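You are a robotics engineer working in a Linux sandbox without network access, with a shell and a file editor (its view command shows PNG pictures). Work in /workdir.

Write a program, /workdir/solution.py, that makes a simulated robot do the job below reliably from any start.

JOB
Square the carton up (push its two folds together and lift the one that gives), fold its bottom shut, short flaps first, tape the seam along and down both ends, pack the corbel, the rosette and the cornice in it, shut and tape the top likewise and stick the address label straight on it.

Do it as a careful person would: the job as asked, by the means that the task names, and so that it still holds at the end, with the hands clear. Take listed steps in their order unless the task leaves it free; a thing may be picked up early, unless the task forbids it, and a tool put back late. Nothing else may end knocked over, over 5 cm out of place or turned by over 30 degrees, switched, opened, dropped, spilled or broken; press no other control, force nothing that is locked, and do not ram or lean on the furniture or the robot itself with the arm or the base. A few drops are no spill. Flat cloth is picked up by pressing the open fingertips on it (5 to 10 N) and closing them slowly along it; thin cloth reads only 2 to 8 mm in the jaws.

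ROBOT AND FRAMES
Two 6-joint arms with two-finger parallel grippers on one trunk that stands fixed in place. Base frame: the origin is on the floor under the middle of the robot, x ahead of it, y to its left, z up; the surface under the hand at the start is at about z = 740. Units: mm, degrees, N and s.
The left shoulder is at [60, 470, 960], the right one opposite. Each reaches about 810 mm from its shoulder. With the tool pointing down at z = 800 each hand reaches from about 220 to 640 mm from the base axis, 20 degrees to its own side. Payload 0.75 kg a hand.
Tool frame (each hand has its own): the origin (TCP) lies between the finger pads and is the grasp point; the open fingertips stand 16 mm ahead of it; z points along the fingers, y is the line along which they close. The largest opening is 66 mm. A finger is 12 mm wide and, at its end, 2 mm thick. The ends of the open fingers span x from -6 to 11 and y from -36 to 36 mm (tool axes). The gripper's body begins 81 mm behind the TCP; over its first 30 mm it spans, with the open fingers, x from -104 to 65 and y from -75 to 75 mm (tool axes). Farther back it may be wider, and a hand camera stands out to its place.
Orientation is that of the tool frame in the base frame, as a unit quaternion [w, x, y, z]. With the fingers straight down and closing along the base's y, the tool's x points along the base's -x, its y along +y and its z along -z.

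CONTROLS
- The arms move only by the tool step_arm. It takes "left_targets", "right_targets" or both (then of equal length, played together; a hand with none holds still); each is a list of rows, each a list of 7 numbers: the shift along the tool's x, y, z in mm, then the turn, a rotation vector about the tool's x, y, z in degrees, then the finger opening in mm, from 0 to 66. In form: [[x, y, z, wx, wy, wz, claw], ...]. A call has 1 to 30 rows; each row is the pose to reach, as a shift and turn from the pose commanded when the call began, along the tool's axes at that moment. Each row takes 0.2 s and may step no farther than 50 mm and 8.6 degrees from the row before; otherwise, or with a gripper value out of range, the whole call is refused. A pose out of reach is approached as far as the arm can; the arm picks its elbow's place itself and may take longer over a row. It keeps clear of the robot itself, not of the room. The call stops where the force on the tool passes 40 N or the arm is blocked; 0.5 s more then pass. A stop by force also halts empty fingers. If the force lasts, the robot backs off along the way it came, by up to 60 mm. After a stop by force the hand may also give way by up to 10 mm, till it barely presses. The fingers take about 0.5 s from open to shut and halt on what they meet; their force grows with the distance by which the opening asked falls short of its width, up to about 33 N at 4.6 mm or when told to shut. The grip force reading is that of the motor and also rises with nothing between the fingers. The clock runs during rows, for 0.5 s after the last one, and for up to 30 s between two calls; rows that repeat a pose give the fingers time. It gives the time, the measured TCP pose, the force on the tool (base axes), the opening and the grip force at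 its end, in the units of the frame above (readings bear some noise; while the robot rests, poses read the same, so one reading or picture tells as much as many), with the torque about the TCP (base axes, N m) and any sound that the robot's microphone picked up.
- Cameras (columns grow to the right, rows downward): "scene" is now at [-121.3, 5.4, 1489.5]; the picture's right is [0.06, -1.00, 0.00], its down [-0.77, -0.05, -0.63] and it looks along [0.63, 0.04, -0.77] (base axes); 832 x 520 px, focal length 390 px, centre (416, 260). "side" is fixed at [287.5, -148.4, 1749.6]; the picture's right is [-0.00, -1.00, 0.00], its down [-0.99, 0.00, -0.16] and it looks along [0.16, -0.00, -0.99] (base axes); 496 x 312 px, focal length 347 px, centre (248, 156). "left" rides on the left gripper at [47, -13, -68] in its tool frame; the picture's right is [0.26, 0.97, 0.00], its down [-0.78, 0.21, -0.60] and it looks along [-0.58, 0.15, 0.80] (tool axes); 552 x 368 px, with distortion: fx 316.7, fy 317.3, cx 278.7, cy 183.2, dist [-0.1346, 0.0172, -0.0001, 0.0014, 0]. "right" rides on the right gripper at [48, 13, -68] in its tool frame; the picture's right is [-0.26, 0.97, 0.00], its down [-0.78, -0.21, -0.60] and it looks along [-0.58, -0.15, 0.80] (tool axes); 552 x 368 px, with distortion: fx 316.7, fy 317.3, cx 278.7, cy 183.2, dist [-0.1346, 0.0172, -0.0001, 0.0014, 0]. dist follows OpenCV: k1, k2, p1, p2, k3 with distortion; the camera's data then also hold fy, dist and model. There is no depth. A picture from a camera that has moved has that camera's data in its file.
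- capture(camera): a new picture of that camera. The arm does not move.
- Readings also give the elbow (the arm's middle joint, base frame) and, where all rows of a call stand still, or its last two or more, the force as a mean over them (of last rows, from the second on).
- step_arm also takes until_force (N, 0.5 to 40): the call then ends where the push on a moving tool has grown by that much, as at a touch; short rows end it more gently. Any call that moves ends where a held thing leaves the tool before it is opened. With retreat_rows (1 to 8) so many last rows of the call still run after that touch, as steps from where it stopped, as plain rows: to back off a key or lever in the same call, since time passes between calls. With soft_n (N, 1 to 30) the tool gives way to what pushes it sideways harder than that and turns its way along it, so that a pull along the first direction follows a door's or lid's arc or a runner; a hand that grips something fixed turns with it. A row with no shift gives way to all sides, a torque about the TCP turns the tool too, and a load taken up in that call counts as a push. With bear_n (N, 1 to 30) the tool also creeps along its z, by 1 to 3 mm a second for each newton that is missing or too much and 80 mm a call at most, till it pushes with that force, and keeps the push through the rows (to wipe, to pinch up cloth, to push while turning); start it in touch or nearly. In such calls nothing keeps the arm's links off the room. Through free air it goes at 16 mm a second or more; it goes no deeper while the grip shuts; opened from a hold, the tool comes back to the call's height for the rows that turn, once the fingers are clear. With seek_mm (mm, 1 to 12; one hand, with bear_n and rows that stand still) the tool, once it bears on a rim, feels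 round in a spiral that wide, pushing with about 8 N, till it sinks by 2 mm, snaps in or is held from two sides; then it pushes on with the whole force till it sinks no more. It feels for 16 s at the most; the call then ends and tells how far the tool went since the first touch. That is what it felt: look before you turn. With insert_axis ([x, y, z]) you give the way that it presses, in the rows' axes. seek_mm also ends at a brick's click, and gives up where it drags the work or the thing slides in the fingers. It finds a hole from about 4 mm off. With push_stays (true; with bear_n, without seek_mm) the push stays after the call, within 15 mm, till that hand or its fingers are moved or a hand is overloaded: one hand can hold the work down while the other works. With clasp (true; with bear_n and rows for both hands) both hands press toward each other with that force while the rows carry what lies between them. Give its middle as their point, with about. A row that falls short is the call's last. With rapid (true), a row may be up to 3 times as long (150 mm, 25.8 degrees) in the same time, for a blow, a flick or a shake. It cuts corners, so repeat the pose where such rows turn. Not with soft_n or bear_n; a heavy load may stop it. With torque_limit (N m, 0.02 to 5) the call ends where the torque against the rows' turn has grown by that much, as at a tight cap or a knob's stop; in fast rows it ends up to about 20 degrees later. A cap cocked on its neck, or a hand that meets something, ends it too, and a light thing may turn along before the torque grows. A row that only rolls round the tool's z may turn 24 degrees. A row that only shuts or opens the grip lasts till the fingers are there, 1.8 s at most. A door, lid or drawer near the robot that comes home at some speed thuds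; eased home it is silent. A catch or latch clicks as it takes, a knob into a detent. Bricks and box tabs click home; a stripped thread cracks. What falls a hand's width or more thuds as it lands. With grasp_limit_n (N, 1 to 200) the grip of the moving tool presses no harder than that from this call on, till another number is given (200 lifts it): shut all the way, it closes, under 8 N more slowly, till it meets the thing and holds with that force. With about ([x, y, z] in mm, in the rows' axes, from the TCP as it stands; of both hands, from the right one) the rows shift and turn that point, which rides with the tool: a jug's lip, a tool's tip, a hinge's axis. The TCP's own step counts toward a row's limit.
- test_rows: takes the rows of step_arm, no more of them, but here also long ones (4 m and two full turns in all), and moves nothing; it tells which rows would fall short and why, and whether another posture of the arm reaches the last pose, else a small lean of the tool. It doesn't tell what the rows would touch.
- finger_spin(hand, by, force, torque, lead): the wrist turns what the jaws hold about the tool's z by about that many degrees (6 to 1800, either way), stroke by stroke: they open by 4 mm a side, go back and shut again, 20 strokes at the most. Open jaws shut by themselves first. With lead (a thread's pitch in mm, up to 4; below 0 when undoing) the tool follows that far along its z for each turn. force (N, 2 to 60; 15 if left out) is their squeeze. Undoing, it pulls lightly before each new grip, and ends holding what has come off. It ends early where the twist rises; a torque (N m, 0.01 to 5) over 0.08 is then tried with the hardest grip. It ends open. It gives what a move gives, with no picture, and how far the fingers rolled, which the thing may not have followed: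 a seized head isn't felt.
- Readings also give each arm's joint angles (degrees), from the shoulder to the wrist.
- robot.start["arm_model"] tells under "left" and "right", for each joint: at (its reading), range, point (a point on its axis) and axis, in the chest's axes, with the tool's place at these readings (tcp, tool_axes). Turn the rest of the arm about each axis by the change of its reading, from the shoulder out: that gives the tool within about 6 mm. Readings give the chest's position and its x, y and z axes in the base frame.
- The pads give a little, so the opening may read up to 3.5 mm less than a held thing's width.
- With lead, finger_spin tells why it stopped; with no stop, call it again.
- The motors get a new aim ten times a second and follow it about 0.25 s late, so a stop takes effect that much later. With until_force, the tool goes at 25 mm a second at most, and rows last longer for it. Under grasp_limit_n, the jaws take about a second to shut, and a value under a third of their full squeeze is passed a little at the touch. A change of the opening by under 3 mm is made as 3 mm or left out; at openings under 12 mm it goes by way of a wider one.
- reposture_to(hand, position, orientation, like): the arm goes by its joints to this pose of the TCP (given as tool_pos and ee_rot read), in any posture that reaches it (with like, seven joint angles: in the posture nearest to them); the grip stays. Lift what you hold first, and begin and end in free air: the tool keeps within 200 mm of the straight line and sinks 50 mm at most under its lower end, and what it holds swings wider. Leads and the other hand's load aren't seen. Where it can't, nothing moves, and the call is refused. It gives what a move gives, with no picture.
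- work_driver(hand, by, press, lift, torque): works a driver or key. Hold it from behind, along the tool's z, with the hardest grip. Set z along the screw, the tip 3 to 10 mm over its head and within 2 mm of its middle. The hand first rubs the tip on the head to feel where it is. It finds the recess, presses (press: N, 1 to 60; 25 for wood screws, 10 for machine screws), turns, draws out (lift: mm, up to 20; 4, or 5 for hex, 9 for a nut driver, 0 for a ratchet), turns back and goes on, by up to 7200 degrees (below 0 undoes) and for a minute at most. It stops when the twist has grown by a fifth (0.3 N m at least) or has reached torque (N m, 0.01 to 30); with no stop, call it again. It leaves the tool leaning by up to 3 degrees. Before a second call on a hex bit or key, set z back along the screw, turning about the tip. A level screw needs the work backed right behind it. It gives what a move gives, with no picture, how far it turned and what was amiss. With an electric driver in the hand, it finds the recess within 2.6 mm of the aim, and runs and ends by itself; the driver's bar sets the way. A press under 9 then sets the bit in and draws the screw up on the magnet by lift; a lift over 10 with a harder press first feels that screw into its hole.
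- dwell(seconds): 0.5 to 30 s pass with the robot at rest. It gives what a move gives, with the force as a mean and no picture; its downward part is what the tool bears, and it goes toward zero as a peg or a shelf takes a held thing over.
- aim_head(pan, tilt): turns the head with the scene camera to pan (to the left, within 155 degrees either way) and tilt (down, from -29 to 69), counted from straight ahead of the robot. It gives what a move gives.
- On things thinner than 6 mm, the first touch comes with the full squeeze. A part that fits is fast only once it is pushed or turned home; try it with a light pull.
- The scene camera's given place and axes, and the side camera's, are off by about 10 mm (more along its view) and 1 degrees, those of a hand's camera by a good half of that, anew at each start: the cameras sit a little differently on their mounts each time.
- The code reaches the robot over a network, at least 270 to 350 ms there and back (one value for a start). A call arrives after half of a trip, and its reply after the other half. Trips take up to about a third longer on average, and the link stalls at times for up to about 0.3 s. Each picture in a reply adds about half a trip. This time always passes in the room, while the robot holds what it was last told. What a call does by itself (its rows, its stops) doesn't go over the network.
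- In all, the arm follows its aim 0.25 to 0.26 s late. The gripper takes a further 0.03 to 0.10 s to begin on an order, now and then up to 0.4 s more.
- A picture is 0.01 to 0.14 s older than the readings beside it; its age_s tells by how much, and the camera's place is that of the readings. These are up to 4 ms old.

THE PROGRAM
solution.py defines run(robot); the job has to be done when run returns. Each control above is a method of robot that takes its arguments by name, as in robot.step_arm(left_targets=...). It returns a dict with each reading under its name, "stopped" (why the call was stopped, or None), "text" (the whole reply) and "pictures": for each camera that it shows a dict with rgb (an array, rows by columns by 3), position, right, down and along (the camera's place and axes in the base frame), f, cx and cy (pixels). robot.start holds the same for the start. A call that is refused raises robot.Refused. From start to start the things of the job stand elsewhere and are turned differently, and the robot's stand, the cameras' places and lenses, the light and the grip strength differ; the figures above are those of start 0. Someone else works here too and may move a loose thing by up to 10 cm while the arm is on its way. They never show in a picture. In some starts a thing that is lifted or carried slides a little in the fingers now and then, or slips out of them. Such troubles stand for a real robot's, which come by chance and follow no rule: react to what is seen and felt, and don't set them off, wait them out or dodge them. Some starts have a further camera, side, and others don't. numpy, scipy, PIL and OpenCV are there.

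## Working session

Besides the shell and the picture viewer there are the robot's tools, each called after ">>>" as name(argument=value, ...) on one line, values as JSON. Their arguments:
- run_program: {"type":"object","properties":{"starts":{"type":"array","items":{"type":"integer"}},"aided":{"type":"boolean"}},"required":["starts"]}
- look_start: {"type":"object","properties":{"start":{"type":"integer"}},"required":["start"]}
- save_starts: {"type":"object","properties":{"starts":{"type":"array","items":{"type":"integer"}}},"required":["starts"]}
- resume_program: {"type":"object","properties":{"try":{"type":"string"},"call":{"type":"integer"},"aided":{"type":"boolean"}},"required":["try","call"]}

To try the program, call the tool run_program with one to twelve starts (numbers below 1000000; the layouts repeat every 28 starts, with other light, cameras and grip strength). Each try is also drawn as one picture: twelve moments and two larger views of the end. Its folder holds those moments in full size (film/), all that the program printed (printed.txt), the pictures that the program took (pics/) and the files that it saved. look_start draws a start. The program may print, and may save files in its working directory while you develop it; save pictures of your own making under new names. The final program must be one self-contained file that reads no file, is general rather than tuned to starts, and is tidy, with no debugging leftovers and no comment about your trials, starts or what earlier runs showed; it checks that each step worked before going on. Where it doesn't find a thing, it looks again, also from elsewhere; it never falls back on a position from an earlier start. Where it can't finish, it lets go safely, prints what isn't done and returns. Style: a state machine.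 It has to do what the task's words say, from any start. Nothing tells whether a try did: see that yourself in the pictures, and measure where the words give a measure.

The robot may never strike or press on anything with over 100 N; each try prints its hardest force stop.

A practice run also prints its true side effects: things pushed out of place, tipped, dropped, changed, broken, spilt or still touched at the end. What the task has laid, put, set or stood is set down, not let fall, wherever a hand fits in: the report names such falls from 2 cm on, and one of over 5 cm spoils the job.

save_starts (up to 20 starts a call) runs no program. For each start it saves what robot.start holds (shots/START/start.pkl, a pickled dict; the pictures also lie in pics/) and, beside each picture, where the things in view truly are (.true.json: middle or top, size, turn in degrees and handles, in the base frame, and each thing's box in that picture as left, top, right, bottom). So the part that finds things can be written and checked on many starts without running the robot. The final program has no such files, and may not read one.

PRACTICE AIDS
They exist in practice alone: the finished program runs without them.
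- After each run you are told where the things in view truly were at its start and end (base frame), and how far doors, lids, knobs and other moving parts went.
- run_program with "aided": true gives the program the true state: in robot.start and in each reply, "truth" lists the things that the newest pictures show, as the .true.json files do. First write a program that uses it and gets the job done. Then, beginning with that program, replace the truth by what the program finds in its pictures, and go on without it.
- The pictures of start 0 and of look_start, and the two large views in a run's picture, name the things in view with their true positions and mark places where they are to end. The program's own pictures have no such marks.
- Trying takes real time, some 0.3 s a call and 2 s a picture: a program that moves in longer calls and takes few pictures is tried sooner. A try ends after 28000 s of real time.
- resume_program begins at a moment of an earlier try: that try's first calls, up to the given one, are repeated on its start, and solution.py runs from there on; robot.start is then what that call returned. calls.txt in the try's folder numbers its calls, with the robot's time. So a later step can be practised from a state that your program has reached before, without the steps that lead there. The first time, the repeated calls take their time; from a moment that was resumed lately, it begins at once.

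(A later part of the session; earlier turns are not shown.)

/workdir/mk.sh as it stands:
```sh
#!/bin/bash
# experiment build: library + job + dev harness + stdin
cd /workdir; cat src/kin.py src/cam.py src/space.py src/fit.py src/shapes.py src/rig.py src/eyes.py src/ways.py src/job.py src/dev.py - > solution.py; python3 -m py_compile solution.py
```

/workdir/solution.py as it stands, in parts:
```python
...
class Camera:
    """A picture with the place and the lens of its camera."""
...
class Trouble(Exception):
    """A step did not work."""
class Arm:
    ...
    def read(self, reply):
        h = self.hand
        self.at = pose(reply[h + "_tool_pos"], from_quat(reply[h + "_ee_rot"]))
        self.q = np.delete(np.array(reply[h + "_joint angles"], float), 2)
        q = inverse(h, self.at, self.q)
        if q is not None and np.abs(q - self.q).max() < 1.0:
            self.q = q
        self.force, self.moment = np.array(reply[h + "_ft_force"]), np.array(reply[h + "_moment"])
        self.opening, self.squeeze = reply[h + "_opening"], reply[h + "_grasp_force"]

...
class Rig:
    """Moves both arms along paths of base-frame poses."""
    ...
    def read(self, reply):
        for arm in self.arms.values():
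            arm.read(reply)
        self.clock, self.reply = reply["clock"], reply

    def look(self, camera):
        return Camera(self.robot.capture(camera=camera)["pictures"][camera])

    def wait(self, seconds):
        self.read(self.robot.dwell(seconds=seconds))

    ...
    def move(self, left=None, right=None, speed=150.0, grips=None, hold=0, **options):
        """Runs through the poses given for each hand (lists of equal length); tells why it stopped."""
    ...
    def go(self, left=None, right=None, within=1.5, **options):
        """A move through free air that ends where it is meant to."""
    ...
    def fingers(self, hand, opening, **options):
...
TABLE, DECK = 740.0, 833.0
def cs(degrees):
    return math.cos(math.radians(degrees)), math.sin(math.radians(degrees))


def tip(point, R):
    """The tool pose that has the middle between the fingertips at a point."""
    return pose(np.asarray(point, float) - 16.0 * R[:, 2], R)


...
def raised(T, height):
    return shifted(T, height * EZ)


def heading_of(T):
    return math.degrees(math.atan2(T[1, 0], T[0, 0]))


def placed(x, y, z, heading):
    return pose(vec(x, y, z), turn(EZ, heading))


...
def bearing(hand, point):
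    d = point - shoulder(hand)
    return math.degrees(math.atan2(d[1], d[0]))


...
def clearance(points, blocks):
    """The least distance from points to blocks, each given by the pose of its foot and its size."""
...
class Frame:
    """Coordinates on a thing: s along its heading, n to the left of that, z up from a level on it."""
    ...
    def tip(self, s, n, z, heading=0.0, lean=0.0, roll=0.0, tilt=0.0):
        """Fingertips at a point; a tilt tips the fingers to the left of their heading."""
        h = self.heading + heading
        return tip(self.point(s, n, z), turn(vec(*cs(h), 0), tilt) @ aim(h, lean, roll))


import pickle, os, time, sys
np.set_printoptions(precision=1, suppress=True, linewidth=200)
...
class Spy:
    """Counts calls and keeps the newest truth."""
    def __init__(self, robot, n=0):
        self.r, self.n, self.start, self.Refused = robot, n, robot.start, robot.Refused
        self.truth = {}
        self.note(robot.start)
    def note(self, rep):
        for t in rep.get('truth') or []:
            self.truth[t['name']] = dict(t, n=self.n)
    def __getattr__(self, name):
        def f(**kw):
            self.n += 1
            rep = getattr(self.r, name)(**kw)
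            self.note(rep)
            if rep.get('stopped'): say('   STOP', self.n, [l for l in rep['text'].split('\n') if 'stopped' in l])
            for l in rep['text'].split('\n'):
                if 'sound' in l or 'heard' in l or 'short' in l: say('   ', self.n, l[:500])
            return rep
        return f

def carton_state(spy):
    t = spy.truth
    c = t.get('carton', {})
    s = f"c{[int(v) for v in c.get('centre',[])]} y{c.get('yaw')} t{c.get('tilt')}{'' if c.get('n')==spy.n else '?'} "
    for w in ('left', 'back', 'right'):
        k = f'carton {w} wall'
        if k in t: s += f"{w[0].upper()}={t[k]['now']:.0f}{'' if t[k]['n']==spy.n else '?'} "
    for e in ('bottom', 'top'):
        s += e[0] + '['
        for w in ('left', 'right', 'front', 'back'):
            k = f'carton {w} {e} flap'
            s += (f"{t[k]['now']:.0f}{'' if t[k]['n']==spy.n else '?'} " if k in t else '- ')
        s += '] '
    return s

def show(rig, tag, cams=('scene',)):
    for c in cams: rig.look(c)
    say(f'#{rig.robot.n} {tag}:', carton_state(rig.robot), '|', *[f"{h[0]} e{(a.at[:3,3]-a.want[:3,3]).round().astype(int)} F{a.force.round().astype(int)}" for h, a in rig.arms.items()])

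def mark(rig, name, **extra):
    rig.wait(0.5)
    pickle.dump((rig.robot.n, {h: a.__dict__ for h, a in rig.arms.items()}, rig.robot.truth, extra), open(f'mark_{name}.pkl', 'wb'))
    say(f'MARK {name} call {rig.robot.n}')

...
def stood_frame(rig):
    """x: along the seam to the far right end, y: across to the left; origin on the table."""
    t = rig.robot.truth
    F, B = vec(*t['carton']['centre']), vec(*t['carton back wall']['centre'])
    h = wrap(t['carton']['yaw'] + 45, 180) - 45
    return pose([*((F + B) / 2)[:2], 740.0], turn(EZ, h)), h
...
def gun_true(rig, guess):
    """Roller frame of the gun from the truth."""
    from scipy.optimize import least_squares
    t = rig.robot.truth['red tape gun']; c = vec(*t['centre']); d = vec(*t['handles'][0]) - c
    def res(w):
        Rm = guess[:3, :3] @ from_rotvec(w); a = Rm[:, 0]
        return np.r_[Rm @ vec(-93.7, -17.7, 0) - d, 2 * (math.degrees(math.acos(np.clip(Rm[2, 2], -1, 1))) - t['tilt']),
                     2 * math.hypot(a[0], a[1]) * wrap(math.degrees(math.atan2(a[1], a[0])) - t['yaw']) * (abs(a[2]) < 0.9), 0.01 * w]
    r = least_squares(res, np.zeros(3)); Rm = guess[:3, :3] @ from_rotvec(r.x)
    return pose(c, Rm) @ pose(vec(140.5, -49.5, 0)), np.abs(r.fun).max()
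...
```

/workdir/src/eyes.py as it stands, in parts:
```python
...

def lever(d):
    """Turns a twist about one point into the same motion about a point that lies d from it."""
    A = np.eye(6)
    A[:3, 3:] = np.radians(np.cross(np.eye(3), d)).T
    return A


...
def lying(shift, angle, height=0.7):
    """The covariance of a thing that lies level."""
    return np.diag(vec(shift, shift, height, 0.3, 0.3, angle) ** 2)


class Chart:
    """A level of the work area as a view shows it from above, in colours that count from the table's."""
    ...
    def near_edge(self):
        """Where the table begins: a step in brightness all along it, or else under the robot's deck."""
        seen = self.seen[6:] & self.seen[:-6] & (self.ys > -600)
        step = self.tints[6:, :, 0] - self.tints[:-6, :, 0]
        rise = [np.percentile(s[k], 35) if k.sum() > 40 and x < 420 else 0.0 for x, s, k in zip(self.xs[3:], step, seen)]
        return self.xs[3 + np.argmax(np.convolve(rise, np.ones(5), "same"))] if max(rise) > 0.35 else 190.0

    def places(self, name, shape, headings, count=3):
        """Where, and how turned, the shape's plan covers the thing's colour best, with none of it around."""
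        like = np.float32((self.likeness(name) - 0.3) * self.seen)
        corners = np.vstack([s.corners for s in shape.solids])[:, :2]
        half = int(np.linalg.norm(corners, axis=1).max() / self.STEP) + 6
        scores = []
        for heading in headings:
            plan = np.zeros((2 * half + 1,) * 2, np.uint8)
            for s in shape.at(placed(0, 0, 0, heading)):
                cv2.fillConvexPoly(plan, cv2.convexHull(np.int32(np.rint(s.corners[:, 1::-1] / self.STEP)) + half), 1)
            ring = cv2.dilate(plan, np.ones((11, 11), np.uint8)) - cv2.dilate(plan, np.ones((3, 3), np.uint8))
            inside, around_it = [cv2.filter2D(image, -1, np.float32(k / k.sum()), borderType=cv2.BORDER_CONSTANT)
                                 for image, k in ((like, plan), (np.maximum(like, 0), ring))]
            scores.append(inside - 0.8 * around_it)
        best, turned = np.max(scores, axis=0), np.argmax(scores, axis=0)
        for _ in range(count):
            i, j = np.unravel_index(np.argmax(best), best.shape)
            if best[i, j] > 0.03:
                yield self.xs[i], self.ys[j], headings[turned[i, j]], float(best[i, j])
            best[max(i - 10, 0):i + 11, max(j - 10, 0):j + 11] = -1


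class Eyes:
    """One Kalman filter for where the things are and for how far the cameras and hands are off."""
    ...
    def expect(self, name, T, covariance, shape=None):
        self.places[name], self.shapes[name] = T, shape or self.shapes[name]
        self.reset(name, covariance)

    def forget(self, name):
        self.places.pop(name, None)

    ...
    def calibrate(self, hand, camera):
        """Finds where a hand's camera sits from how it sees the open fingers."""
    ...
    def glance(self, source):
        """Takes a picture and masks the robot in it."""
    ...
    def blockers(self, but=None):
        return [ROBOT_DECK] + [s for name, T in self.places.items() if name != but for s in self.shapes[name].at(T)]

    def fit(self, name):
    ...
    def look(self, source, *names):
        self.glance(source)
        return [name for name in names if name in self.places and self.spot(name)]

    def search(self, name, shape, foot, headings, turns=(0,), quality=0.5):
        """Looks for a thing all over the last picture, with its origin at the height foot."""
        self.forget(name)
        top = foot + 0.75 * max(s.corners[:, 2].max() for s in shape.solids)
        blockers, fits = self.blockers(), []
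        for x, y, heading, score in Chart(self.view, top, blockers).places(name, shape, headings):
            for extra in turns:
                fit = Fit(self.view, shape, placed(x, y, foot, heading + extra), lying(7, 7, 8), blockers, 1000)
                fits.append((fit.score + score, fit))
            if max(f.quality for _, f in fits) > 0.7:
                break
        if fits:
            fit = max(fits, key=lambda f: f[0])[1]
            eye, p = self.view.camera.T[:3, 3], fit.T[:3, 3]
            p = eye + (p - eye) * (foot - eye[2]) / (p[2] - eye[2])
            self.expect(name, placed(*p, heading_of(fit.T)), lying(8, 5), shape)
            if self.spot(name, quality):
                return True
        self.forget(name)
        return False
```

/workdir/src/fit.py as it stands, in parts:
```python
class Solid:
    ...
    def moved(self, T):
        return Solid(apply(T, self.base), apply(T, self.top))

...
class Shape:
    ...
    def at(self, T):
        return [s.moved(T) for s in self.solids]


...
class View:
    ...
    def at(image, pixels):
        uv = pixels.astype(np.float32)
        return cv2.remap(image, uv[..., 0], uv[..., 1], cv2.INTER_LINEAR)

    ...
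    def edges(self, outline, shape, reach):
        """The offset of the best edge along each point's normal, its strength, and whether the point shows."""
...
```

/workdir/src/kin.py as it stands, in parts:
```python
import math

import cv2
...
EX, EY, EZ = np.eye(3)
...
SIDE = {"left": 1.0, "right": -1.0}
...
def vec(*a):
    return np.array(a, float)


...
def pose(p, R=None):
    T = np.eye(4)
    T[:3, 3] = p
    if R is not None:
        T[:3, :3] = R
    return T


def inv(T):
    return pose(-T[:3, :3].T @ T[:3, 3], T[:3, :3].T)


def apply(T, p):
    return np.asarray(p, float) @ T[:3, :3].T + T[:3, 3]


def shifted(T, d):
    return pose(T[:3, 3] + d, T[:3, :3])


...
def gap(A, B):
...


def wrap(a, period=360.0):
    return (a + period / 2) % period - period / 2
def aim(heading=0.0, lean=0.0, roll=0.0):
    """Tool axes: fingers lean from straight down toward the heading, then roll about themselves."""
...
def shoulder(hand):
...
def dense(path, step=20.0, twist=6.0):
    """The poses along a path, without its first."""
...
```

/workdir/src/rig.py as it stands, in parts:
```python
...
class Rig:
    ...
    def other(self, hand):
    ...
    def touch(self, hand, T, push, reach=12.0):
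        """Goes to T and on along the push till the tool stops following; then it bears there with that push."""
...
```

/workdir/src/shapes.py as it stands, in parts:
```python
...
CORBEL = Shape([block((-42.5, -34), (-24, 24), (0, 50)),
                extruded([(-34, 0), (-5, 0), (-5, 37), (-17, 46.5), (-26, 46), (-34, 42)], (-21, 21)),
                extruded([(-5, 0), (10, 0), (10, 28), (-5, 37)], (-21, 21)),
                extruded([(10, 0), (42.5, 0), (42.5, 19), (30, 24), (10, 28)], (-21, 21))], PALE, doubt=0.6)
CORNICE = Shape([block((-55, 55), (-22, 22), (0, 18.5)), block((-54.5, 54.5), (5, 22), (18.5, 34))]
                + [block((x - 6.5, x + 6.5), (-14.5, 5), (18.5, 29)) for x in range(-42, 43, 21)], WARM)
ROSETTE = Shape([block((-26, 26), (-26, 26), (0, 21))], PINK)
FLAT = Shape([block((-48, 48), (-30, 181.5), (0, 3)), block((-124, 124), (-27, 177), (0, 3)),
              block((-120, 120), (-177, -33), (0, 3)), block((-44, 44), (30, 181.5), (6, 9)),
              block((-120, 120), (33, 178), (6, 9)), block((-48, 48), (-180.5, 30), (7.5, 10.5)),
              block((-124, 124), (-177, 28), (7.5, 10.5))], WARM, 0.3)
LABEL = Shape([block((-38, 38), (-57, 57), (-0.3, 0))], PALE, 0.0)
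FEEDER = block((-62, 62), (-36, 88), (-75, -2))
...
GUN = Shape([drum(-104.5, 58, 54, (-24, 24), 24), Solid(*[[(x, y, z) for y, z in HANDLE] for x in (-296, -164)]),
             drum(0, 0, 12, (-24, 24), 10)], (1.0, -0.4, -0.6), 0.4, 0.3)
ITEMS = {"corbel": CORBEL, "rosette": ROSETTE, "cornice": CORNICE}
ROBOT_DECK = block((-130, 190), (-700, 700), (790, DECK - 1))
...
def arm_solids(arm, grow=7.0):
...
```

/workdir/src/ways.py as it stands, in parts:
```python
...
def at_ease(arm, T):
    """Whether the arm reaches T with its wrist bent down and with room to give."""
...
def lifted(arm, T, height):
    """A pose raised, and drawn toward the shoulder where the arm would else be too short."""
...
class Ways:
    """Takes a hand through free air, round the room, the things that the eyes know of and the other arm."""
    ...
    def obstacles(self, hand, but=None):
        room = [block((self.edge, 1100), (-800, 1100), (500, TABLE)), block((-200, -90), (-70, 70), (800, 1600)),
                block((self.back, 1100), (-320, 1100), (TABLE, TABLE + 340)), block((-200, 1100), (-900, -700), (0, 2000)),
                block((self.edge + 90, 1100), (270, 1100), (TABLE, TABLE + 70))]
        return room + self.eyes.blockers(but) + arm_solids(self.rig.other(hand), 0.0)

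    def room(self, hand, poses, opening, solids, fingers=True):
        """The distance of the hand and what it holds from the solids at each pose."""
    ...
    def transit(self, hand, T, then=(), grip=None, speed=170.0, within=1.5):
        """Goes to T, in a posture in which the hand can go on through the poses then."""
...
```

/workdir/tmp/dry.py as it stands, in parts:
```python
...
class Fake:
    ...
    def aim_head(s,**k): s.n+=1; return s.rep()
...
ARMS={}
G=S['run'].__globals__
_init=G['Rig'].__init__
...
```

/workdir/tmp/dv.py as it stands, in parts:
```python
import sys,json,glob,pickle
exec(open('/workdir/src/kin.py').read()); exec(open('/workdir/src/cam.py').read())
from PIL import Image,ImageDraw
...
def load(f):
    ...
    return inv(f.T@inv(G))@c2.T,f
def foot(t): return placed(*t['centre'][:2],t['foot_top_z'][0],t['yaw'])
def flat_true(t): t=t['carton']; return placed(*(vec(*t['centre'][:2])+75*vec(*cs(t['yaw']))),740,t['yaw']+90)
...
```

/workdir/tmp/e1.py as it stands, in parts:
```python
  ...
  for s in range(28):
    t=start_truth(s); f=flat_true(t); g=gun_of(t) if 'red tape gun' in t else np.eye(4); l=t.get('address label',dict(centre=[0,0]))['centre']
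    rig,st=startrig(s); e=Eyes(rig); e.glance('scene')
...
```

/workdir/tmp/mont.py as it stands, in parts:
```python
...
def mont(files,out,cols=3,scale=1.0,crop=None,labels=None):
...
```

```bash
cd /workdir; python3 - <<'P'
s=open('src/eyes.py').read()
s=s.replace('''        return [ROBOT_DECK] + [s for name, T in self.places.items() if name != but for s in self.shapes[name].at(T)]
''','''        others = {name: T for name, T in self.places.items() if name != but}
        fixed = [ROBOT_DECK] + [FEEDER.moved(T) for name, T in others.items() if name == "label"]
        return fixed + [s for name, T in others.items() for s in self.shapes[name].at(T)]
''')
s=s.replace('''    def search(self, name, shape, foot, headings, turns=(0,), quality=0.5):
        """Looks for a thing all over the last picture, with its origin at the height foot."""
        self.forget(name)
''','''    def search(self, name, foot):
        """Looks for a thing all over the last picture, with its origin at the height foot."""
        shape, headings, turns = SOUGHT[name]
        self.forget(name)
''')
s=s.replace('if self.spot(name, quality):\n                return True\n        self.forget','if self.spot(name, 0.7 if name == "label" else 0.62):\n                return True\n        self.forget')
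s=s.replace('def places(self, name, shape, headings, count=3):','def places(self, name, shape, headings, count=5):')
s=s.replace('''

def lever(d):''','''# Each thing's shape, the headings at which its plan is tried, and the turns that the plan does not tell apart.
SOUGHT = {"carton": (FLAT, range(-45, 50, 5), (0,)), "gun": (GUN, range(0, 360, 10), (0,)),
          "cornice": (CORNICE, range(0, 180, 12), (0, 180)), "rosette": (ROSETTE, range(0, 90, 15), (0,)),
          "corbel": (CORBEL, range(0, 180, 12), (0, 180)), "label": (LABEL, range(-135, -40, 10), (0,))}


def lever(d):''',1)
open('src/eyes.py','w').write(s)
P
cat > src/job.py <<'E'


REST = {"left": tip((330, 400, 1030), aim(-10, 10)), "right": tip((330, -490, 1030), aim(0, 10))}
HEIGHT = {"carton": TABLE, "gun": TABLE + 29, "cornice": TABLE, "rosette": TABLE, "corbel": TABLE, "label": TABLE + 75}
SLOT = {"corbel": (0, -130), "rosette": (55, 0), "cornice": (0, 130)}
WIDTH = {"corbel": 42.0, "rosette": 52.0, "cornice": 44.0}
SHIFTS = {"corbel": (0, -14, -26), "rosette": (0, -10), "cornice": (0, -18, -34)}
CAMERA_STAND = pose(vec(30, 0, -85))


class Grasp:
    """A way to take a piece by its long sides: from which end, how far along it, and how askew, leant and tilted."""

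    def __init__(self, hand, end, shift, askew, lean, tilt):
        self.hand, self.end, self.shift, self.askew, self.lean, self.tilt = hand, end, shift, askew, lean, tilt
        self.height = 7.0 + 32 * abs(cs(tilt)[1]) + 0.03 * lean
        self.cost = abs(askew) / 2.5 + abs(lean - 12) / 7 + abs(tilt) / 1.6 + abs(shift) / 9

    def on(self, place):
        s, n = self.shift * vec(*cs(self.end))
        return Frame(place).tip(s, n, self.height, self.end + self.askew, self.lean, 0, self.tilt)

    def holding(self, foot, heading):
        """The tool's pose with the piece standing level at foot, the fingers leaning toward heading."""
        return Frame(placed(*foot, heading)).tip(self.shift, 0, self.height, 0, self.lean)


class Job:
    """The state machine: each state does a step, checks it and names the next state."""

    def __init__(self, robot):
        self.rig = Rig(robot)
        self.eyes = Eyes(self.rig)
        self.ways = Ways(self.rig, self.eyes)
        self.left, self.right = self.rig.left, self.rig.right
        self.state, self.failures, self.work = "survey", {}, None

    def step(self):
        try:
            self.state = getattr(self, self.state)()
        except Trouble as trouble:
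            self.failures[self.state] = self.failures.get(self.state, 0) + 1
            raise

    # Looking

    def rest(self, *hands):
        for hand in hands or SIDE:
            if gap(self.rig.arms[hand].want, REST[hand])[0] > 30:
                self.ways.transit(hand, REST[hand], grip=66, within=8)

    def view_from(self, hand, point, back=190.0, height=950.0):
        """Holds a hand's camera where it overlooks a point."""
        heading = bearing(hand, point)
        radius = np.clip(np.hypot(*(point - shoulder(hand))[:2]) - back, 230, 470)
        self.ways.transit(hand, tip((*(shoulder(hand)[:2] + radius * vec(*cs(heading))), height), aim(heading, 14)), grip=66, within=8)

    def vantages(self):
        """Takes one picture of the table after another, from ever other places."""
        self.rest()
        for pan, tilt in ((-8, 53), (-25, 48), (10, 48)):
            self.rig.robot.aim_head(pan=pan, tilt=tilt)
            yield self.eyes.glance("scene")
        self.rig.robot.aim_head(pan=-8, tilt=53)
        for hand, point in (("right", (560, -450)), ("right", (480, -150)), ("left", (520, 0)), ("left", (300, 0))):
            self.view_from(hand, vec(*point, TABLE), 260, 1000)
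            yield self.eyes.glance(hand)
            self.rest()

    def find(self, *names):
        missing = list(names)
        for name in names:
            self.eyes.forget(name)
        for _ in self.vantages():
            missing = [name for name in missing if not (self.eyes.search(name, HEIGHT[name])
                                                        or name in ITEMS and self.eyes.search(name, DECK))]
            if not missing:
                return
        raise Trouble("cannot find the " + ", the ".join(missing))

    def survey(self):
        for hand in SIDE:
            if not self.eyes.calibrate(hand, Camera(self.rig.robot.start["pictures"][hand])):
                self.rest(hand)
                self.eyes.calibrate(hand, self.rig.look(hand))
        next(self.vantages())
        self.ways.edge = Chart(self.eyes.view, TABLE, [ROBOT_DECK]).near_edge()
        self.find(*SOUGHT)
        self.ways.back = max([self.ways.edge + 465] + [self.eyes.places[name][0, 3] + 70 for name in ITEMS])
        self.work = vec(max(378.0, self.ways.edge + 95), -125.0, TABLE)
        for hand in SIDE:
            self.view_from(hand, self.eyes.places["carton"][:3, 3])
            if "carton" not in self.eyes.look(hand, *SOUGHT):
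                raise Trouble("the carton is not where it was seen")
        return "clear_table"

    # Handling the pieces

    def choose_grasp(self, name, hands=SIDE, usable=lambda grasp: True):
        place = self.eyes.places[name]
        grasps = [Grasp(*g) for g in itertools.product(hands, range(0, 360, 90 if name == "rosette" else 180), SHIFTS[name],
                                                       (0, -7, 7, -14, 14, -20, 20), range(8, 45, 6), (0, -7, 7, -13, 13))]
        solids = self.ways.obstacles(None, name)
        for grasp in sorted(grasps, key=lambda g: g.cost):
            T, arm = grasp.on(place), self.rig.arms[grasp.hand]
            askew = wrap(heading_of(place) + grasp.end - bearing(grasp.hand, T[:3, 3]))
            if abs(askew) <= 100 and at_ease(arm, T) and at_ease(arm, T @ CAMERA_STAND) and usable(grasp):
                poses = [T, T @ pose(-40 * EZ), T @ CAMERA_STAND]
                if self.ways.room(grasp.hand, poses, 66, solids[1:]).min() > 5 \
                        and self.ways.room(grasp.hand, [T], 66, solids[:1], False)[0] > 12:
                    return grasp
        return None

    def sight(self, hand, name, stand):
        """Brings a hand to the pose that stand gives for a thing's place, and makes sure of that place from there."""
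        for _ in range(3):
            self.ways.transit(hand, stand(self.eyes.places[name]), grip=66, within=4)
            if not self.eyes.look(hand, name):
                break
            if gap(self.rig.arms[hand].at, stand(self.eyes.places[name]))[0] < 25:
                return True
        self.find(name)
        return False

    def take(self, name, grasp):
        """Picks a piece up; False if it turns out to be elsewhere."""
        rig, hand, arm = self.rig, grasp.hand, self.rig.arms[grasp.hand]
        if not self.sight(hand, name, lambda place: grasp.on(place) @ CAMERA_STAND):
            return False
        rig.go(**{hand: grasp.on(self.eyes.places[name]) @ pose(vec(5, 0, -48))}, speed=100, within=3)
        self.eyes.look(hand, name)
        T = grasp.on(self.eyes.places[name])
        rig.go(**{hand: T @ pose(-30 * EZ)}, speed=80, within=1)
        stop = rig.move(**{hand: T}, speed=60, hold=1)
        if stop or not WIDTH[name] - 6 < rig.fingers(hand, 0) < WIDTH[name] + 8:
            rig.fingers(hand, 66)
            rig.move(**{hand: arm.want @ pose(-60 * EZ)}, speed=80)
            raise Trouble(f"the grip missed the {name}")
        hold = inv(grasp.holding(np.zeros(3), grasp.end))
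        arm.cargo, arm.load = apply(hold, np.vstack([s.corners for s in ITEMS[name].solids])), 1.0
        self.eyes.forget(name)
        rig.go(**{hand: lifted(arm, arm.want, 45)}, speed=100, within=9)
        return True

    def put(self, hand, T):
        """Sets what a hand holds down at T, coming from above."""
        arm = self.rig.arms[hand]
        self.rig.go(**{hand: raised(T, 14)}, speed=90)
        self.rig.move(**{hand: T}, speed=40, hold=1)
        arm.cargo, arm.load = np.zeros((0, 3)), 0.0
        self.rig.fingers(hand, 66)

    def park(self, name, grasp):
        hand, foot, heading = grasp.hand, vec(*SLOT[name], DECK), -90 * SIDE[grasp.hand]
        T = grasp.holding(foot, heading)
        self.ways.transit(hand, lifted(self.rig.arms[hand], T, 55), [T], within=9)
        if self.rig.arms[hand].opening < WIDTH[name] - 8:
            raise Trouble(f"the {name} slipped out")
        self.put(hand, T)
        self.eyes.expect(name, placed(*foot, heading - grasp.end), lying(5, 4))
        self.rig.go(**{hand: [T @ pose(-50 * EZ), T @ CAMERA_STAND]}, speed=120, within=9)
        if not self.eyes.look(hand, name):
            self.find(name)

    def draw_near(self, name):
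        """Drags a piece that no grasp reaches toward the robot, with the fingertips on its top."""
        place = self.eyes.places[name]
        spot = apply(place, {"corbel": (-20, 0, 46), "rosette": (0, 0, 21), "cornice": (0, 6, 33)}[name])
        solids = self.ways.obstacles(None, name)
        for lean, hand in itertools.product(range(14, 51, 6), SIDE):
            arm, stand = self.rig.arms[hand], inv(place) @ tip(spot, aim(bearing(hand, spot), lean))
            if at_ease(arm, place @ stand) and self.ways.room(hand, [place @ stand], 66, solids)[0] > 8:
                break
        else:
            raise Trouble(f"the {name} is out of reach")
        if not self.sight(hand, name, lambda place: place @ stand @ CAMERA_STAND):
            return
        place, corners = self.eyes.places[name], np.vstack([s.corners for s in ITEMS[name].solids]) + 4 * EZ
        ways = [70 * vec(*cs(bearing(hand, spot) + 180 + a), 0) for a in (0, 20, -20, 40, -40, 60, -60)]
        way = max(ways, key=lambda w: min(20, clearance(np.array([apply(place, corners) + w * u for u in (0.3, 0.6, 1)]), solids[1:]).min()))
        T = place @ stand
        self.rig.go(**{hand: T @ pose(-25 * EZ)}, grips={hand: 20}, speed=100)
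        self.rig.touch(hand, T, (0, 0, -5))
        self.rig.move(**{hand: shifted(arm.want, way)}, speed=40)
        arm.push = np.zeros(3)
        self.eyes.expect(name, shifted(place, 0.7 * way), lying(18, 14))
        self.rig.go(**{hand: raised(arm.want, 20) @ CAMERA_STAND}, grips={hand: 66}, within=9)
        if not self.eyes.look(hand, name):
            self.find(name)

    def clear_table(self):
        """Stands the pieces on the robot's deck, out of the carton's way."""
        waiting = [name for name in ITEMS if self.eyes.places[name][2, 3] < DECK - 20]
        if not waiting:
            return "lay_out"
        grasps = {name: self.choose_grasp(name) for name in waiting}
        name = min(waiting, key=lambda name: grasps[name].cost if grasps[name] else 99)
        if grasps[name] is None:
            self.rest()
            self.draw_near(name)
        else:
            self.rest(self.rig.other(grasps[name].hand).hand)
            if self.take(name, grasps[name]):
                self.park(name, grasps[name])
        return "clear_table"

    # Squaring the carton up

    def lay_out(self):
        """Slides the flat carton, under the fingertips of both hands, to where there is room round it."""
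        rig, eyes = self.rig, self.eyes
        self.rest()
        if "carton" not in eyes.look("scene", "carton", "gun", "label"):
            self.find("carton")
        gun_side = max(s.corners[:, 1].max() for s in GUN.at(eyes.places["gun"]))
        feeder = FEEDER.moved(eyes.places["label"]).corners
        y = np.clip(gun_side + 318, -125, -85)
        x = min(440, feeder[:, 0].min() - 138) if feeder[:, 1].max() > y - 195 else 440
        start, goal = eyes.places["carton"], placed(max(x, self.ways.edge + 90), y, TABLE, 0)
        if gap(start, goal)[0] < 18 and gap(start, goal)[1] < 6:
            return "square_up"
        middle = placed(min(start[0, 3], goal[0, 3]), y, TABLE, 0)
        places = [start] + dense([start, middle, goal], 12, 2)
        spots = {"left": vec(0, 140, 9), "right": vec(0, -110, 10.5)}

        def presses(hand):
            for lean in range(12, 46, 4):
                poses = [tip(p, aim(bearing(hand, p), lean)) for p in (apply(T, spots[hand]) for T in places)]
                if all(at_ease(rig.arms[hand], T) for T in poses):
                    return poses
            raise Trouble("the carton is out of reach")
        paths = {hand: presses(hand) for hand in SIDE}
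        for hand in SIDE:
            self.ways.transit(hand, paths[hand][0] @ pose(-30 * EZ), grip=30)
        for hand in SIDE:
            rig.touch(hand, paths[hand][0], (0, 0, -6))
        rig.move(**{hand: [raised(T, rig.arms[hand].want[2, 3] - path[0][2, 3]) for T in path[1:]] for hand, path in paths.items()}, speed=60)
        self.left.push = self.right.push = np.zeros(3)
        rig.move(raised(self.left.want, 60), raised(self.right.want, 60))
        eyes.expect("carton", goal, lying(15, 5))
        return "lay_out"
E
python3 - <<'P'
s=open('/workdir/src/ways.py').read()
s=s.replace("return room + self.eyes.blockers(but) + arm_solids(self.rig.other(hand), 0.0)","return room + self.eyes.blockers(but) + (arm_solids(self.rig.other(hand), 0.0) if hand else [])")
open('/workdir/src/ways.py','w').write(s)
s=open('/workdir/src/kin.py').read()
s=s.replace("import math\n","import itertools\nimport math\n")
open('/workdir/src/kin.py','w').write(s)
P
cat > src/dev.py <<'E'


import pickle, os, time, sys, glob, traceback
from PIL import Image, ImageDraw
np.set_printoptions(precision=1, suppress=True, linewidth=200)
_LOG = open('log.txt', 'w')
def say(*a):
    print(*a, file=_LOG, flush=True)
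def ints(v): return '(' + ' '.join(str(int(round(x))) for x in v) + ')'

class Spy:
    """Counts calls and keeps the newest truth."""
    def __init__(self, robot, n=0):
        self.r, self.n, self.start, self.Refused = robot, n, robot.start, robot.Refused
        self.truth = {}
        self.note(robot.start)
    def note(self, rep):
        for t in rep.get('truth') or []:
            self.truth[t['name']] = dict(t, n=self.n)
    def __getattr__(self, name):
        def f(**kw):
            self.n += 1
            rep = getattr(self.r, name)(**kw)
            self.note(rep)
            if rep.get('stopped'): say('   STOP', self.n, [l[:95] for l in rep['text'].split('\n') if 'stopped' in l], where())
            for l in rep['text'].split('\n'):
                if 'sound' in l or 'heard' in l or 'short' in l: say('   ', self.n, l[:200], where())
            return rep
        return f
def where():
    return ' '.join(f'{f.name}:{f.lineno - JOB0}' for f in traceback.extract_stack() if JOB0 < f.lineno < JOB1 and f.filename == HERE and f.name != 'step')
HERE = where.__code__.co_filename
_src = open(HERE).read().split('\n')
JOB0 = [i for i, l in enumerate(_src) if l.startswith('REST = ')][0] - 2; JOB1 = [i for i, l in enumerate(_src) if l.startswith('import pickle, os')][0]

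def carton_state(spy):
    t = spy.truth
    c = t.get('carton', {})
    s = f"c{ints(c.get('centre',[]))} y{c.get('yaw')} t{c.get('tilt')}{'' if c.get('n')==spy.n else '?'} "
    k = 'carton left wall'
    if k in t: s += f"L={t[k]['now']:.0f}{'' if t[k]['n']==spy.n else '?'} "
    for e in ('bottom', 'top'):
        s += e[0] + '['
        for w in ('left', 'right', 'front', 'back'):
            k = f'carton {w} {e} flap'
            s += (f"{t[k]['now']:.0f}{'' if t[k]['n']==spy.n else '?'} " if k in t else '- ')
        s = s[:-1] + '] '
    return s

def show(rig, tag, cams=('scene',)):
    for c in cams: rig.look(c)
    say(f'#{rig.robot.n} {tag}:', carton_state(rig.robot), '|', *[f"{h[0]} e{ints(a.at[:3,3]-a.want[:3,3])} F{ints(a.force)}" for h, a in rig.arms.items()])

def true_place(spy, name, T, shape):
    t = spy.truth; key = {'gun': 'red tape gun', 'label': 'address label', 'address': 'address label'}.get(name, name)
    if key not in t: return None
    a = t[key]; old = '' if a['n'] == spy.n else '?'
    if name == 'carton':
        if shape is FLAT: return vec(*(vec(*a['centre'][:2]) + 75 * vec(*cs(a['yaw']))), 740), wrap(a['yaw'] + 90 - heading_of(T)), old
        b = t.get('carton back wall')
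        if b is None: return None
        return (vec(*a['centre']) + b['centre']) / 2, wrap(a['yaw'] - heading_of(T), 180), old + ('' if b['n'] == spy.n else '?')
    if name == 'gun': return (placed(*a['centre'], a['yaw']) @ pose(vec(140.5, -49.5, 0)))[:3, 3], wrap(a['yaw'] - heading_of(T)), old
    return vec(*a['centre'][:2], a['foot_top_z'][0] + (key == 'address label')), wrap(a['yaw'] - heading_of(T), 90 if name == 'rosette' else 360), old

_fit, _spot, _glance = Eyes.fit, Eyes.spot, Eyes.glance
OV = {}
def fit_logged(self, name):
    OV['fit'] = f = _fit(self, name); return f
def spot_logged(self, name, *a, **k):
    before = self.places[name]; ok = _spot(self, name, *a, **k); f = OV['fit']; T = self.places[name]; spy = self.rig.robot
    tr = true_place(spy, name, T, self.shapes[name])
    if len(f.outline.local) > 5:
        say(f"  {spy.n} {self.source[0]} {name} {'ok' if ok else 'NO'} q{f.quality:.2f} n{f.count:.0f} at{ints(T[:3,3])} h{heading_of(T):.0f} tw{ints(f.twist)}" + (f" err{ints(T[:3,3]-tr[0])} {-tr[1]:.0f}{tr[2]}" if tr else ''))
        d = ImageDraw.Draw(OV['im']); o = f.outline
        o.place(T if ok else f.T); off, s, sh = f.view.edges(o, f.shape, 2)
        for p, k, e in zip(o.pixels + .5, s, off): d.rectangle([p[0]-.5, p[1]-.5, p[0]+.4, p[1]+.4], fill=((0, 255, 0) if ok else (255, 255, 0)) if k > .4 and abs(e) < 1.5 else (255, 0, 0))
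        OV['im'].save(OV['name'], quality=90)
    return ok
def glance_logged(self, source):
    _glance(self, source)
    OV['im'] = Image.fromarray((255 * (self.view.camera.rgb / 255.) ** 0.7).astype(np.uint8)); OV['name'] = f'ov_{self.rig.robot.n:04d}_{source}.jpg'
    OV['im'].save(OV['name'], quality=90)
    pickle.dump((plain(self, {}), self.view.camera.__dict__, self.view.free > 0, self.rig.robot.truth), open(f'eye_{self.rig.robot.n:04d}.pkl', 'wb'))
Eyes.fit, Eyes.spot, Eyes.glance = fit_logged, spot_logged, glance_logged

def plain(o, memo):
    for k, v in globals().items():
        if v is o and isinstance(o, (Shape, Solid)): return ('__global', k)
    if isinstance(o, dict): return {k: plain(v, memo) for k, v in o.items()}
    if isinstance(o, list): return [plain(v, memo) for v in o]
    if type(o).__name__ in ('Spy', 'View', 'Fake'): return None
    if type(o).__name__ in globals() and hasattr(o, '__dict__'):
        if id(o) in memo: return ('__ref', id(o))
        memo[id(o)] = 1
        return ('__obj', type(o).__name__, id(o), {k: plain(v, memo) for k, v in o.__dict__.items() if k != 'reply'})
    return o
def unplain(o, memo):
    if isinstance(o, dict): return {k: unplain(v, memo) for k, v in o.items()}
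    if isinstance(o, list): return [unplain(v, memo) for v in o]
    if isinstance(o, tuple) and o and isinstance(o[0], str):
        if o[0] == '__global': return globals()[o[1]]
        if o[0] == '__ref': return memo[o[1]]
        if o[0] == '__obj':
            x = memo[o[2]] = object.__new__(globals()[o[1]]); x.__dict__.update(unplain(o[3], memo)); return x
    return o
def mark(job, name=None):
    n = job.rig.robot.n
    pickle.dump((plain(job, {}), job.rig.robot.truth), open(f'mark_{n:04d}.pkl', 'wb'))
    say(f'== {n} t{job.rig.clock:.0f} {name or job.state}')
def resume(robot, spec=None):
    """Finds the mark that matches the moment at which the program is started."""
    st = robot.start; found = []
    for f in sorted(glob.glob(f'/workdir/runs/{spec or "*"}*/mark_0*.pkl'))[::-1]:
        p, truth = pickle.load(open(f, 'rb')); r = p[3]['rig'][3]
        if abs(r['clock'] - st['clock']) < 4 and all(np.abs(r[h][3]['reading'][:3, 3] - st[h + '_tool_pos']).max() < 1.0 for h in SIDE):
            found.append((abs(r['clock'] - st['clock']), -len(found), f, p, truth))
    _, _, f, p, truth = min(found, key=lambda x: (round(x[0], 1), -x[1]))
    job = unplain(p, {}); job.rig.robot = Spy(robot, int(f[-8:-4])); job.rig.robot.truth = {**truth, **job.rig.robot.truth}; job.rig.read(st)
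    new = Job(Spy(robot))
    for a, b in ((job, new), (job.left, new.left), (job.right, new.right), (job.eyes, new.eyes), (job.ways, new.ways), (job.rig, new.rig)):
        for k, v in b.__dict__.items(): a.__dict__.setdefault(k, v)
    say('resumed', f); return job
def drive(robot, until=None, spec=None, most=80):
    job = resume(robot, spec) if robot.start['clock'] > 1 else Job(Spy(robot))
    try:
        for _ in range(most):
            if job.state in (None, until) or not hasattr(job, job.state): break
            job.step(); job.rig.wait(0.5); mark(job)
    except Exception as e:
        say('TROUBLE', repr(e), ' '.join(f'{f.name}:{f.lineno - JOB0}' for f in traceback.extract_tb(e.__traceback__)[2:]))
    say('bias', *[f'{h} {job.eyes.errors[h].round(1)}' for h in ('scene', 'left', 'right')], 'cpu', round(time.process_time()))
    return job
_take = Job.take
def take_logged(self, name, g):
    say('  take', name, g.hand, 'end', g.end, 'shift', g.shift, 'askew', g.askew, 'lean', g.lean, 'tilt', g.tilt); r = _take(self, name, g)
    say('  opening', self.rig.arms[g.hand].opening); return r
Job.take = take_logged
E
cat > v.sh <<'E'
#!/bin/bash
# v.sh [pattern] [cols] [scale] [first] [last] [crop]: log and montage of the newest run (OV=1: overlays)
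cd /workdir/tmp; rm -f m1.png; R=${RUN:+$(ls -d ../runs/$RUN* | tail -1)}; R=${R:-$(ls -d ../runs/* | tail -1)}; [ -z "$Q" ] && { cat $R/log.txt | grep -v "${X:-zzzz}" | cut -c1-${W:-200}; tail -5 $R/printed.txt; }
python3 - "$R" "$@" <<'P'
import sys,glob,os,re
from PIL import Image
import numpy as np
from mont import mont
a=sys.argv[1:]+[None]*6
ov=os.environ.get('OV')
fs=[f for f in sorted(glob.glob(f'{a[0]}/ov_*.jpg' if ov else f'{a[0]}/pics/*.png')) if not os.path.basename(f).startswith('000_') and re.search(a[1] or '',os.path.basename(f))][int(a[4] or 0):int(a[5] or 999)]
ims=[]
for f in fs:
    im=Image.open(f).convert('RGB')
    if not ov: im=Image.fromarray((255*(np.array(im)/255.)**0.7).astype(np.uint8))
    if 'scene' in f: im=im.crop(eval(a[6]) if a[6] else (140,60,692,428))
    elif 'side' not in f: im=im.rotate(180)
    ims.append(im)
if ims: mont(ims,'m1.png',int(a[2] or 4),float(a[3] or 0.8),labels=[os.path.basename(f)[:-4] for f in fs])
P
E
./mk.sh <<'E'
def run(robot):
    drive(robot)
E
cd tmp; cat > e3.py <<'P'
import runpy,sys,os,pickle,time
S=runpy.run_path('/workdir/solution.py'); globals().update({k:v for k,v in S.items() if not k.startswith('__')})
import json
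def start_truth(s):
    tr={}
    for f in glob.glob(f'/workdir/shots/{s}/pics/*.true.json'): tr.update({t['name']:t for t in json.load(open(f))['things']})
    return tr
class A: pass
for s in range(28):
    st=pickle.load(open(f'/workdir/shots/{s}/start.pkl','rb')); r=A(); r.start=st; r.capture=lambda camera: dict(pictures=st['pictures']); r.Refused=None
    j=Job(Spy(r)); t=start_truth(s); _glance(j.eyes,'scene'); j.ways.edge=Chart(j.eyes.view,TABLE,[ROBOT_DECK]).near_edge()
    for n in ITEMS:
        if n in t: j.eyes.expect(n,placed(*t[n]['centre'][:2],740,t[n]['yaw']),lying(1,1),ITEMS[n])
    if 'carton' in t: c=t['carton']; j.eyes.expect('carton',placed(*(vec(*c['centre'][:2])+75*vec(*cs(c['yaw']))),740,c['yaw']+90),lying(1,1),FLAT)
    w=[n for n in ITEMS if n in t]; j.ways.back=max([j.ways.edge+465]+[j.eyes.places[n][0,3]+70 for n in w]); out=''; t0=time.time()
    while w:
        G={n:j.choose_grasp(n) for n in w}; n=min(w,key=lambda n:G[n].cost if G[n] else 99); g=G[n]
        out+=f" {n[:4]}{ints(j.eyes.places[n][:2,3])}"+(f"{g.hand[0]} s{g.shift} a{g.askew} l{g.lean} t{g.tilt};" if g else ' DRAG;'); w.remove(n); j.eyes.forget(n)
    print(s,j.ways.edge,out,round(time.time()-t0))
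P
python3 e3.py
```

```text
Traceback (most recent call last):
  File "/workdir/tmp/e3.py", line 11, in <module>
    j=Job(Spy(r)); t=start_truth(s); _glance(j.eyes,'scene'); j.ways.edge=Chart(j.eyes.view,TABLE,[ROBOT_DECK]).near_edge()
                                     ~~~~~~~^^^^^^^^^^^^^^^^
  File "/workdir/solution.py", line 915, in glance
    camera, arms = self.rig.look(source), self.rig.arms
                   ~~~~~~~~~~~~~^^^^^^^^
  File "/workdir/solution.py", line 690, in look
    return Camera(self.robot.capture(camera=camera)["pictures"][camera])
                  ~~~~~~~~~~~~~~~~~~^^^^^^^^^^^^^^^
  File "/workdir/solution.py", line 1371, in f
    for l in rep['text'].split('\n'):
             ~~~^^^^^^^^
KeyError: 'text'
```

```bash
cd /workdir/tmp; sed -i "s/dict(pictures=st\['pictures'\])/dict(pictures=st['pictures'],text='')/" e3.py; python3 e3.py
```

```text
0 252.0  rose(329 88)l s0 a0 l14 t0; corb(402 -53)l s0 a0 l14 t-7; corn(544 94)l s0 a0 l14 t-7; 0
1 288.0  corb(469 24)l s0 a0 l14 t0; rose(401 153)l s0 a0 l14 t0; corn(613 31) DRAG; 1
2 190.0  rose(432 38)l s0 a0 l14 t0; corb(248 121)l s0 a0 l20 t0; corn(598 -45) DRAG; 1
3 190.0  corb(264 -5)l s0 a0 l14 t0; rose(456 -22)l s0 a0 l14 t0; corn(368 100)l s0 a0 l14 t0; 0
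4 190.0  rose(258 95)l s0 a0 l14 t0; corn(452 85)l s0 a0 l14 t0; corb(574 -78)r s0 a0 l20 t0; 0
5 190.0  rose(322 123)l s0 a0 l14 t0; corn(559 -196)r s0 a0 l14 t0; corb(563 -39)r s-14 a0 l38 t0; 0
6 190.0  corb(280 93)r s0 a0 l14 t0; rose(495 129)l s0 a0 l14 t0; corn(587 16)l s-34 a-7 l44 t0; 0
7 190.0  corb(320 49)l s0 a0 l14 t0; rose(410 153)l s0 a0 l14 t0; corn(527 83)l s0 a0 l14 t0; 0
8 296.0  corb(387 52)l s0 a0 l14 t0; corn(494 118)l s0 a0 l14 t0; rose(588 13)l s-10 a14 l44 t0; 0
9 190.0  corb(348 84)l s0 a0 l14 t0; rose(470 85)l s0 a0 l14 t0; corn(581 -1)l s-34 a0 l38 t0; 0
10 190.0  rose(411 87)l s0 a0 l14 t0; corb(260 133)l s0 a0 l8 t0; corn(566 -45)r s0 a0 l26 t0; 0
11 190.0  rose(420 34)l s0 a0 l14 t0; corb(261 84)r s0 a0 l14 t-7; corn(592 1)r s-18 a0 l38 t0; 0
12 190.0  corb(561 -137)r s0 a0 l14 t0; corn(274 73)r s0 a0 l14 t0; rose(573 8)l s0 a0 l38 t0; 0
13 190.0  corb(271 55)r s0 a0 l14 t0; rose(327 153)l s0 a0 l14 t0; corn(527 41)l s0 a0 l32 t0; 0
14 316.0  corb(384 20)l s0 a0 l14 t0; corn(457 121)l s0 a0 l14 t0; rose(622 -7) DRAG; 1
15 276.0  rose(560 111)l s0 a0 l14 t0; corn(644 -221)r s0 a0 l14 t0; corb(631 -51)r s-26 a-7 l44 t-13; 1
16 190.0  corb(394 68)l s0 a0 l14 t0; rose(463 159)l s0 a0 l14 t0; corn(557 -24)l s-18 a0 l32 t0; 0
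17 190.0  rose(294 133)l s0 a0 l14 t0; corn(418 132)l s0 a0 l14 t0; corb(592 59) DRAG; 1
18 190.0  corb(323 41)l s0 a0 l14 t0; rose(447 113)l s0 a0 l14 t0; corn(586 67) DRAG; 1
19 190.0  corb(256 76)r s0 a0 l14 t0; rose(487 -159)r s0 a0 l14 t0; corn(503 57)l s0 a0 l14 t0; 0
20 190.0  corb(288 103)l s0 a0 l14 t0; rose(414 141)l s0 a0 l14 t0; corn(588 -65)r s0 a-14 l38 t0; 0
21 190.0  corb(296 36)l s0 a0 l14 t0; rose(439 129)l s0 a0 l14 t0; corn(548 73)l s0 a0 l20 t0; 0
22 364.0  corb(458 19)l s0 a0 l14 t0; rose(444 149)l s0 a0 l14 t0; corn(637 111)l s0 a0 l38 t0; 0
23 190.0  corb(297 82)l s0 a0 l14 t0; rose(465 151)l s0 a0 l14 t0; corn(612 49)l s-18 a0 l38 t0; 0
24 190.0  corb(503 147)l s0 a0 l14 t0; rose(271 65)l s0 a0 l14 t0; corn(602 -53)r s-18 a7 l44 t0; 0
25 190.0  corn(509 123)l s0 a0 l14 t0; rose(615 -47)r s-10 a-7 l44 t0; corb(242 4) DRAG; 4
26 256.0  corb(318 129)l s0 a0 l14 t0; corn(557 125)l s0 a0 l14 t0; rose(663 -99)r s-10 a-7 l38 t0; 0
27 190.0  corb(426 156)l s0 a0 l14 t0; corn(654 -224)r s0 a0 l20 t0; rose(550 22)l s0 a0 l32 t0; 0
```

```bash
cd /workdir; python3 - <<'P'
s=open('src/job.py').read()
s=s.replace('''            askew = wrap(heading_of(place) + grasp.end - bearing(grasp.hand, T[:3, 3]))
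            if abs(askew) <= 100 and at_ease(arm, T)''','''            if at_ease(arm, T)''')
s=s.replace('''(0, -14, -26), "rosette": (0, -10), "cornice": (0, -18, -34)}''','''(0, -14, 14, -26), "rosette": (0, -10), "cornice": (0, -18, 18, -34)}''')
s=s.replace('range(8, 45, 6)','range(2, 45, 6)')
s=s.replace('''        next(self.vantages())
        self.ways.edge = Chart(self.eyes.view, TABLE, [ROBOT_DECK]).near_edge()
        self.find(*SOUGHT)
        self.ways.back = max([self.ways.edge + 465] + [self.eyes.places[name][0, 3] + 70 for name in ITEMS])
        self.work = vec(max(378.0, self.ways.edge + 95), -125.0, TABLE)
        for hand in SIDE:
            self.view_from(hand, self.eyes.places["carton"][:3, 3])
            if "carton" not in self.eyes.look(hand, *SOUGHT):
                raise Trouble("the carton is not where it was seen")
        return "clear_table"
''','''        self.find(*SOUGHT)
        for hand in SIDE:
            self.view_from(hand, self.eyes.places["carton"][:3, 3])
            if "carton" not in self.eyes.look(hand, *SOUGHT):
                raise Trouble("the carton is not where it was seen")
            self.rest(hand)
        self.eyes.look("scene", *SOUGHT)
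        self.ways.edge = Chart(self.eyes.view, TABLE, [ROBOT_DECK]).near_edge()
        self.ways.back = max([self.ways.edge + 465] + [self.eyes.places[name][0, 3] + 70 for name in ITEMS])
        self.work = vec(max(378.0, self.ways.edge + 90), -125.0, TABLE)
        return "clear_table"
''')
s=s.replace('''    def holding(self, foot, heading):
        """The tool's pose with the piece standing level at foot, the fingers leaning toward heading."""
        return Frame(placed(*foot, heading)).tip(self.shift, 0, self.height, 0, self.lean)
''','''    def holding(self, foot, heading):
        """The tool's pose with the piece standing level at foot, the fingers leaning toward heading."""
        return Frame(placed(*foot, heading)).tip(self.shift, 0, self.height, 0, self.lean)

    def parking(self, name):
        return self.holding(vec(*SLOT[name], DECK), -90 * SIDE[self.hand])
''')
s=s.replace("self.choose_grasp(name) for name in waiting}","self.choose_grasp(name, SIDE, lambda g: at_ease(self.rig.arms[g.hand], g.parking(name)))\n                  for name in waiting}")
s=s.replace("        T = grasp.holding(foot, heading)\n","        T = grasp.parking(name)\n")
open('src/job.py','w').write(s)
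P
./mk.sh <<'E'
def run(robot):
    drive(robot, most=12)
E
cd tmp; python3 e3.py | grep DRAG
```

```text
1 288.0  corb(469 24)l s0 a0 l14 t0; rose(401 153)l s0 a0 l14 t0; corn(613 31) DRAG; 1
14 316.0  corb(384 20)l s0 a0 l14 t0; corn(457 121)l s0 a0 l14 t0; rose(622 -7) DRAG; 1
17 190.0  rose(294 133)l s0 a0 l14 t0; corn(418 132)l s0 a0 l14 t0; corb(592 59) DRAG; 1
18 190.0  corb(323 41)l s0 a0 l14 t0; rose(447 113)l s0 a0 l14 t0; corn(586 67) DRAG; 1
```

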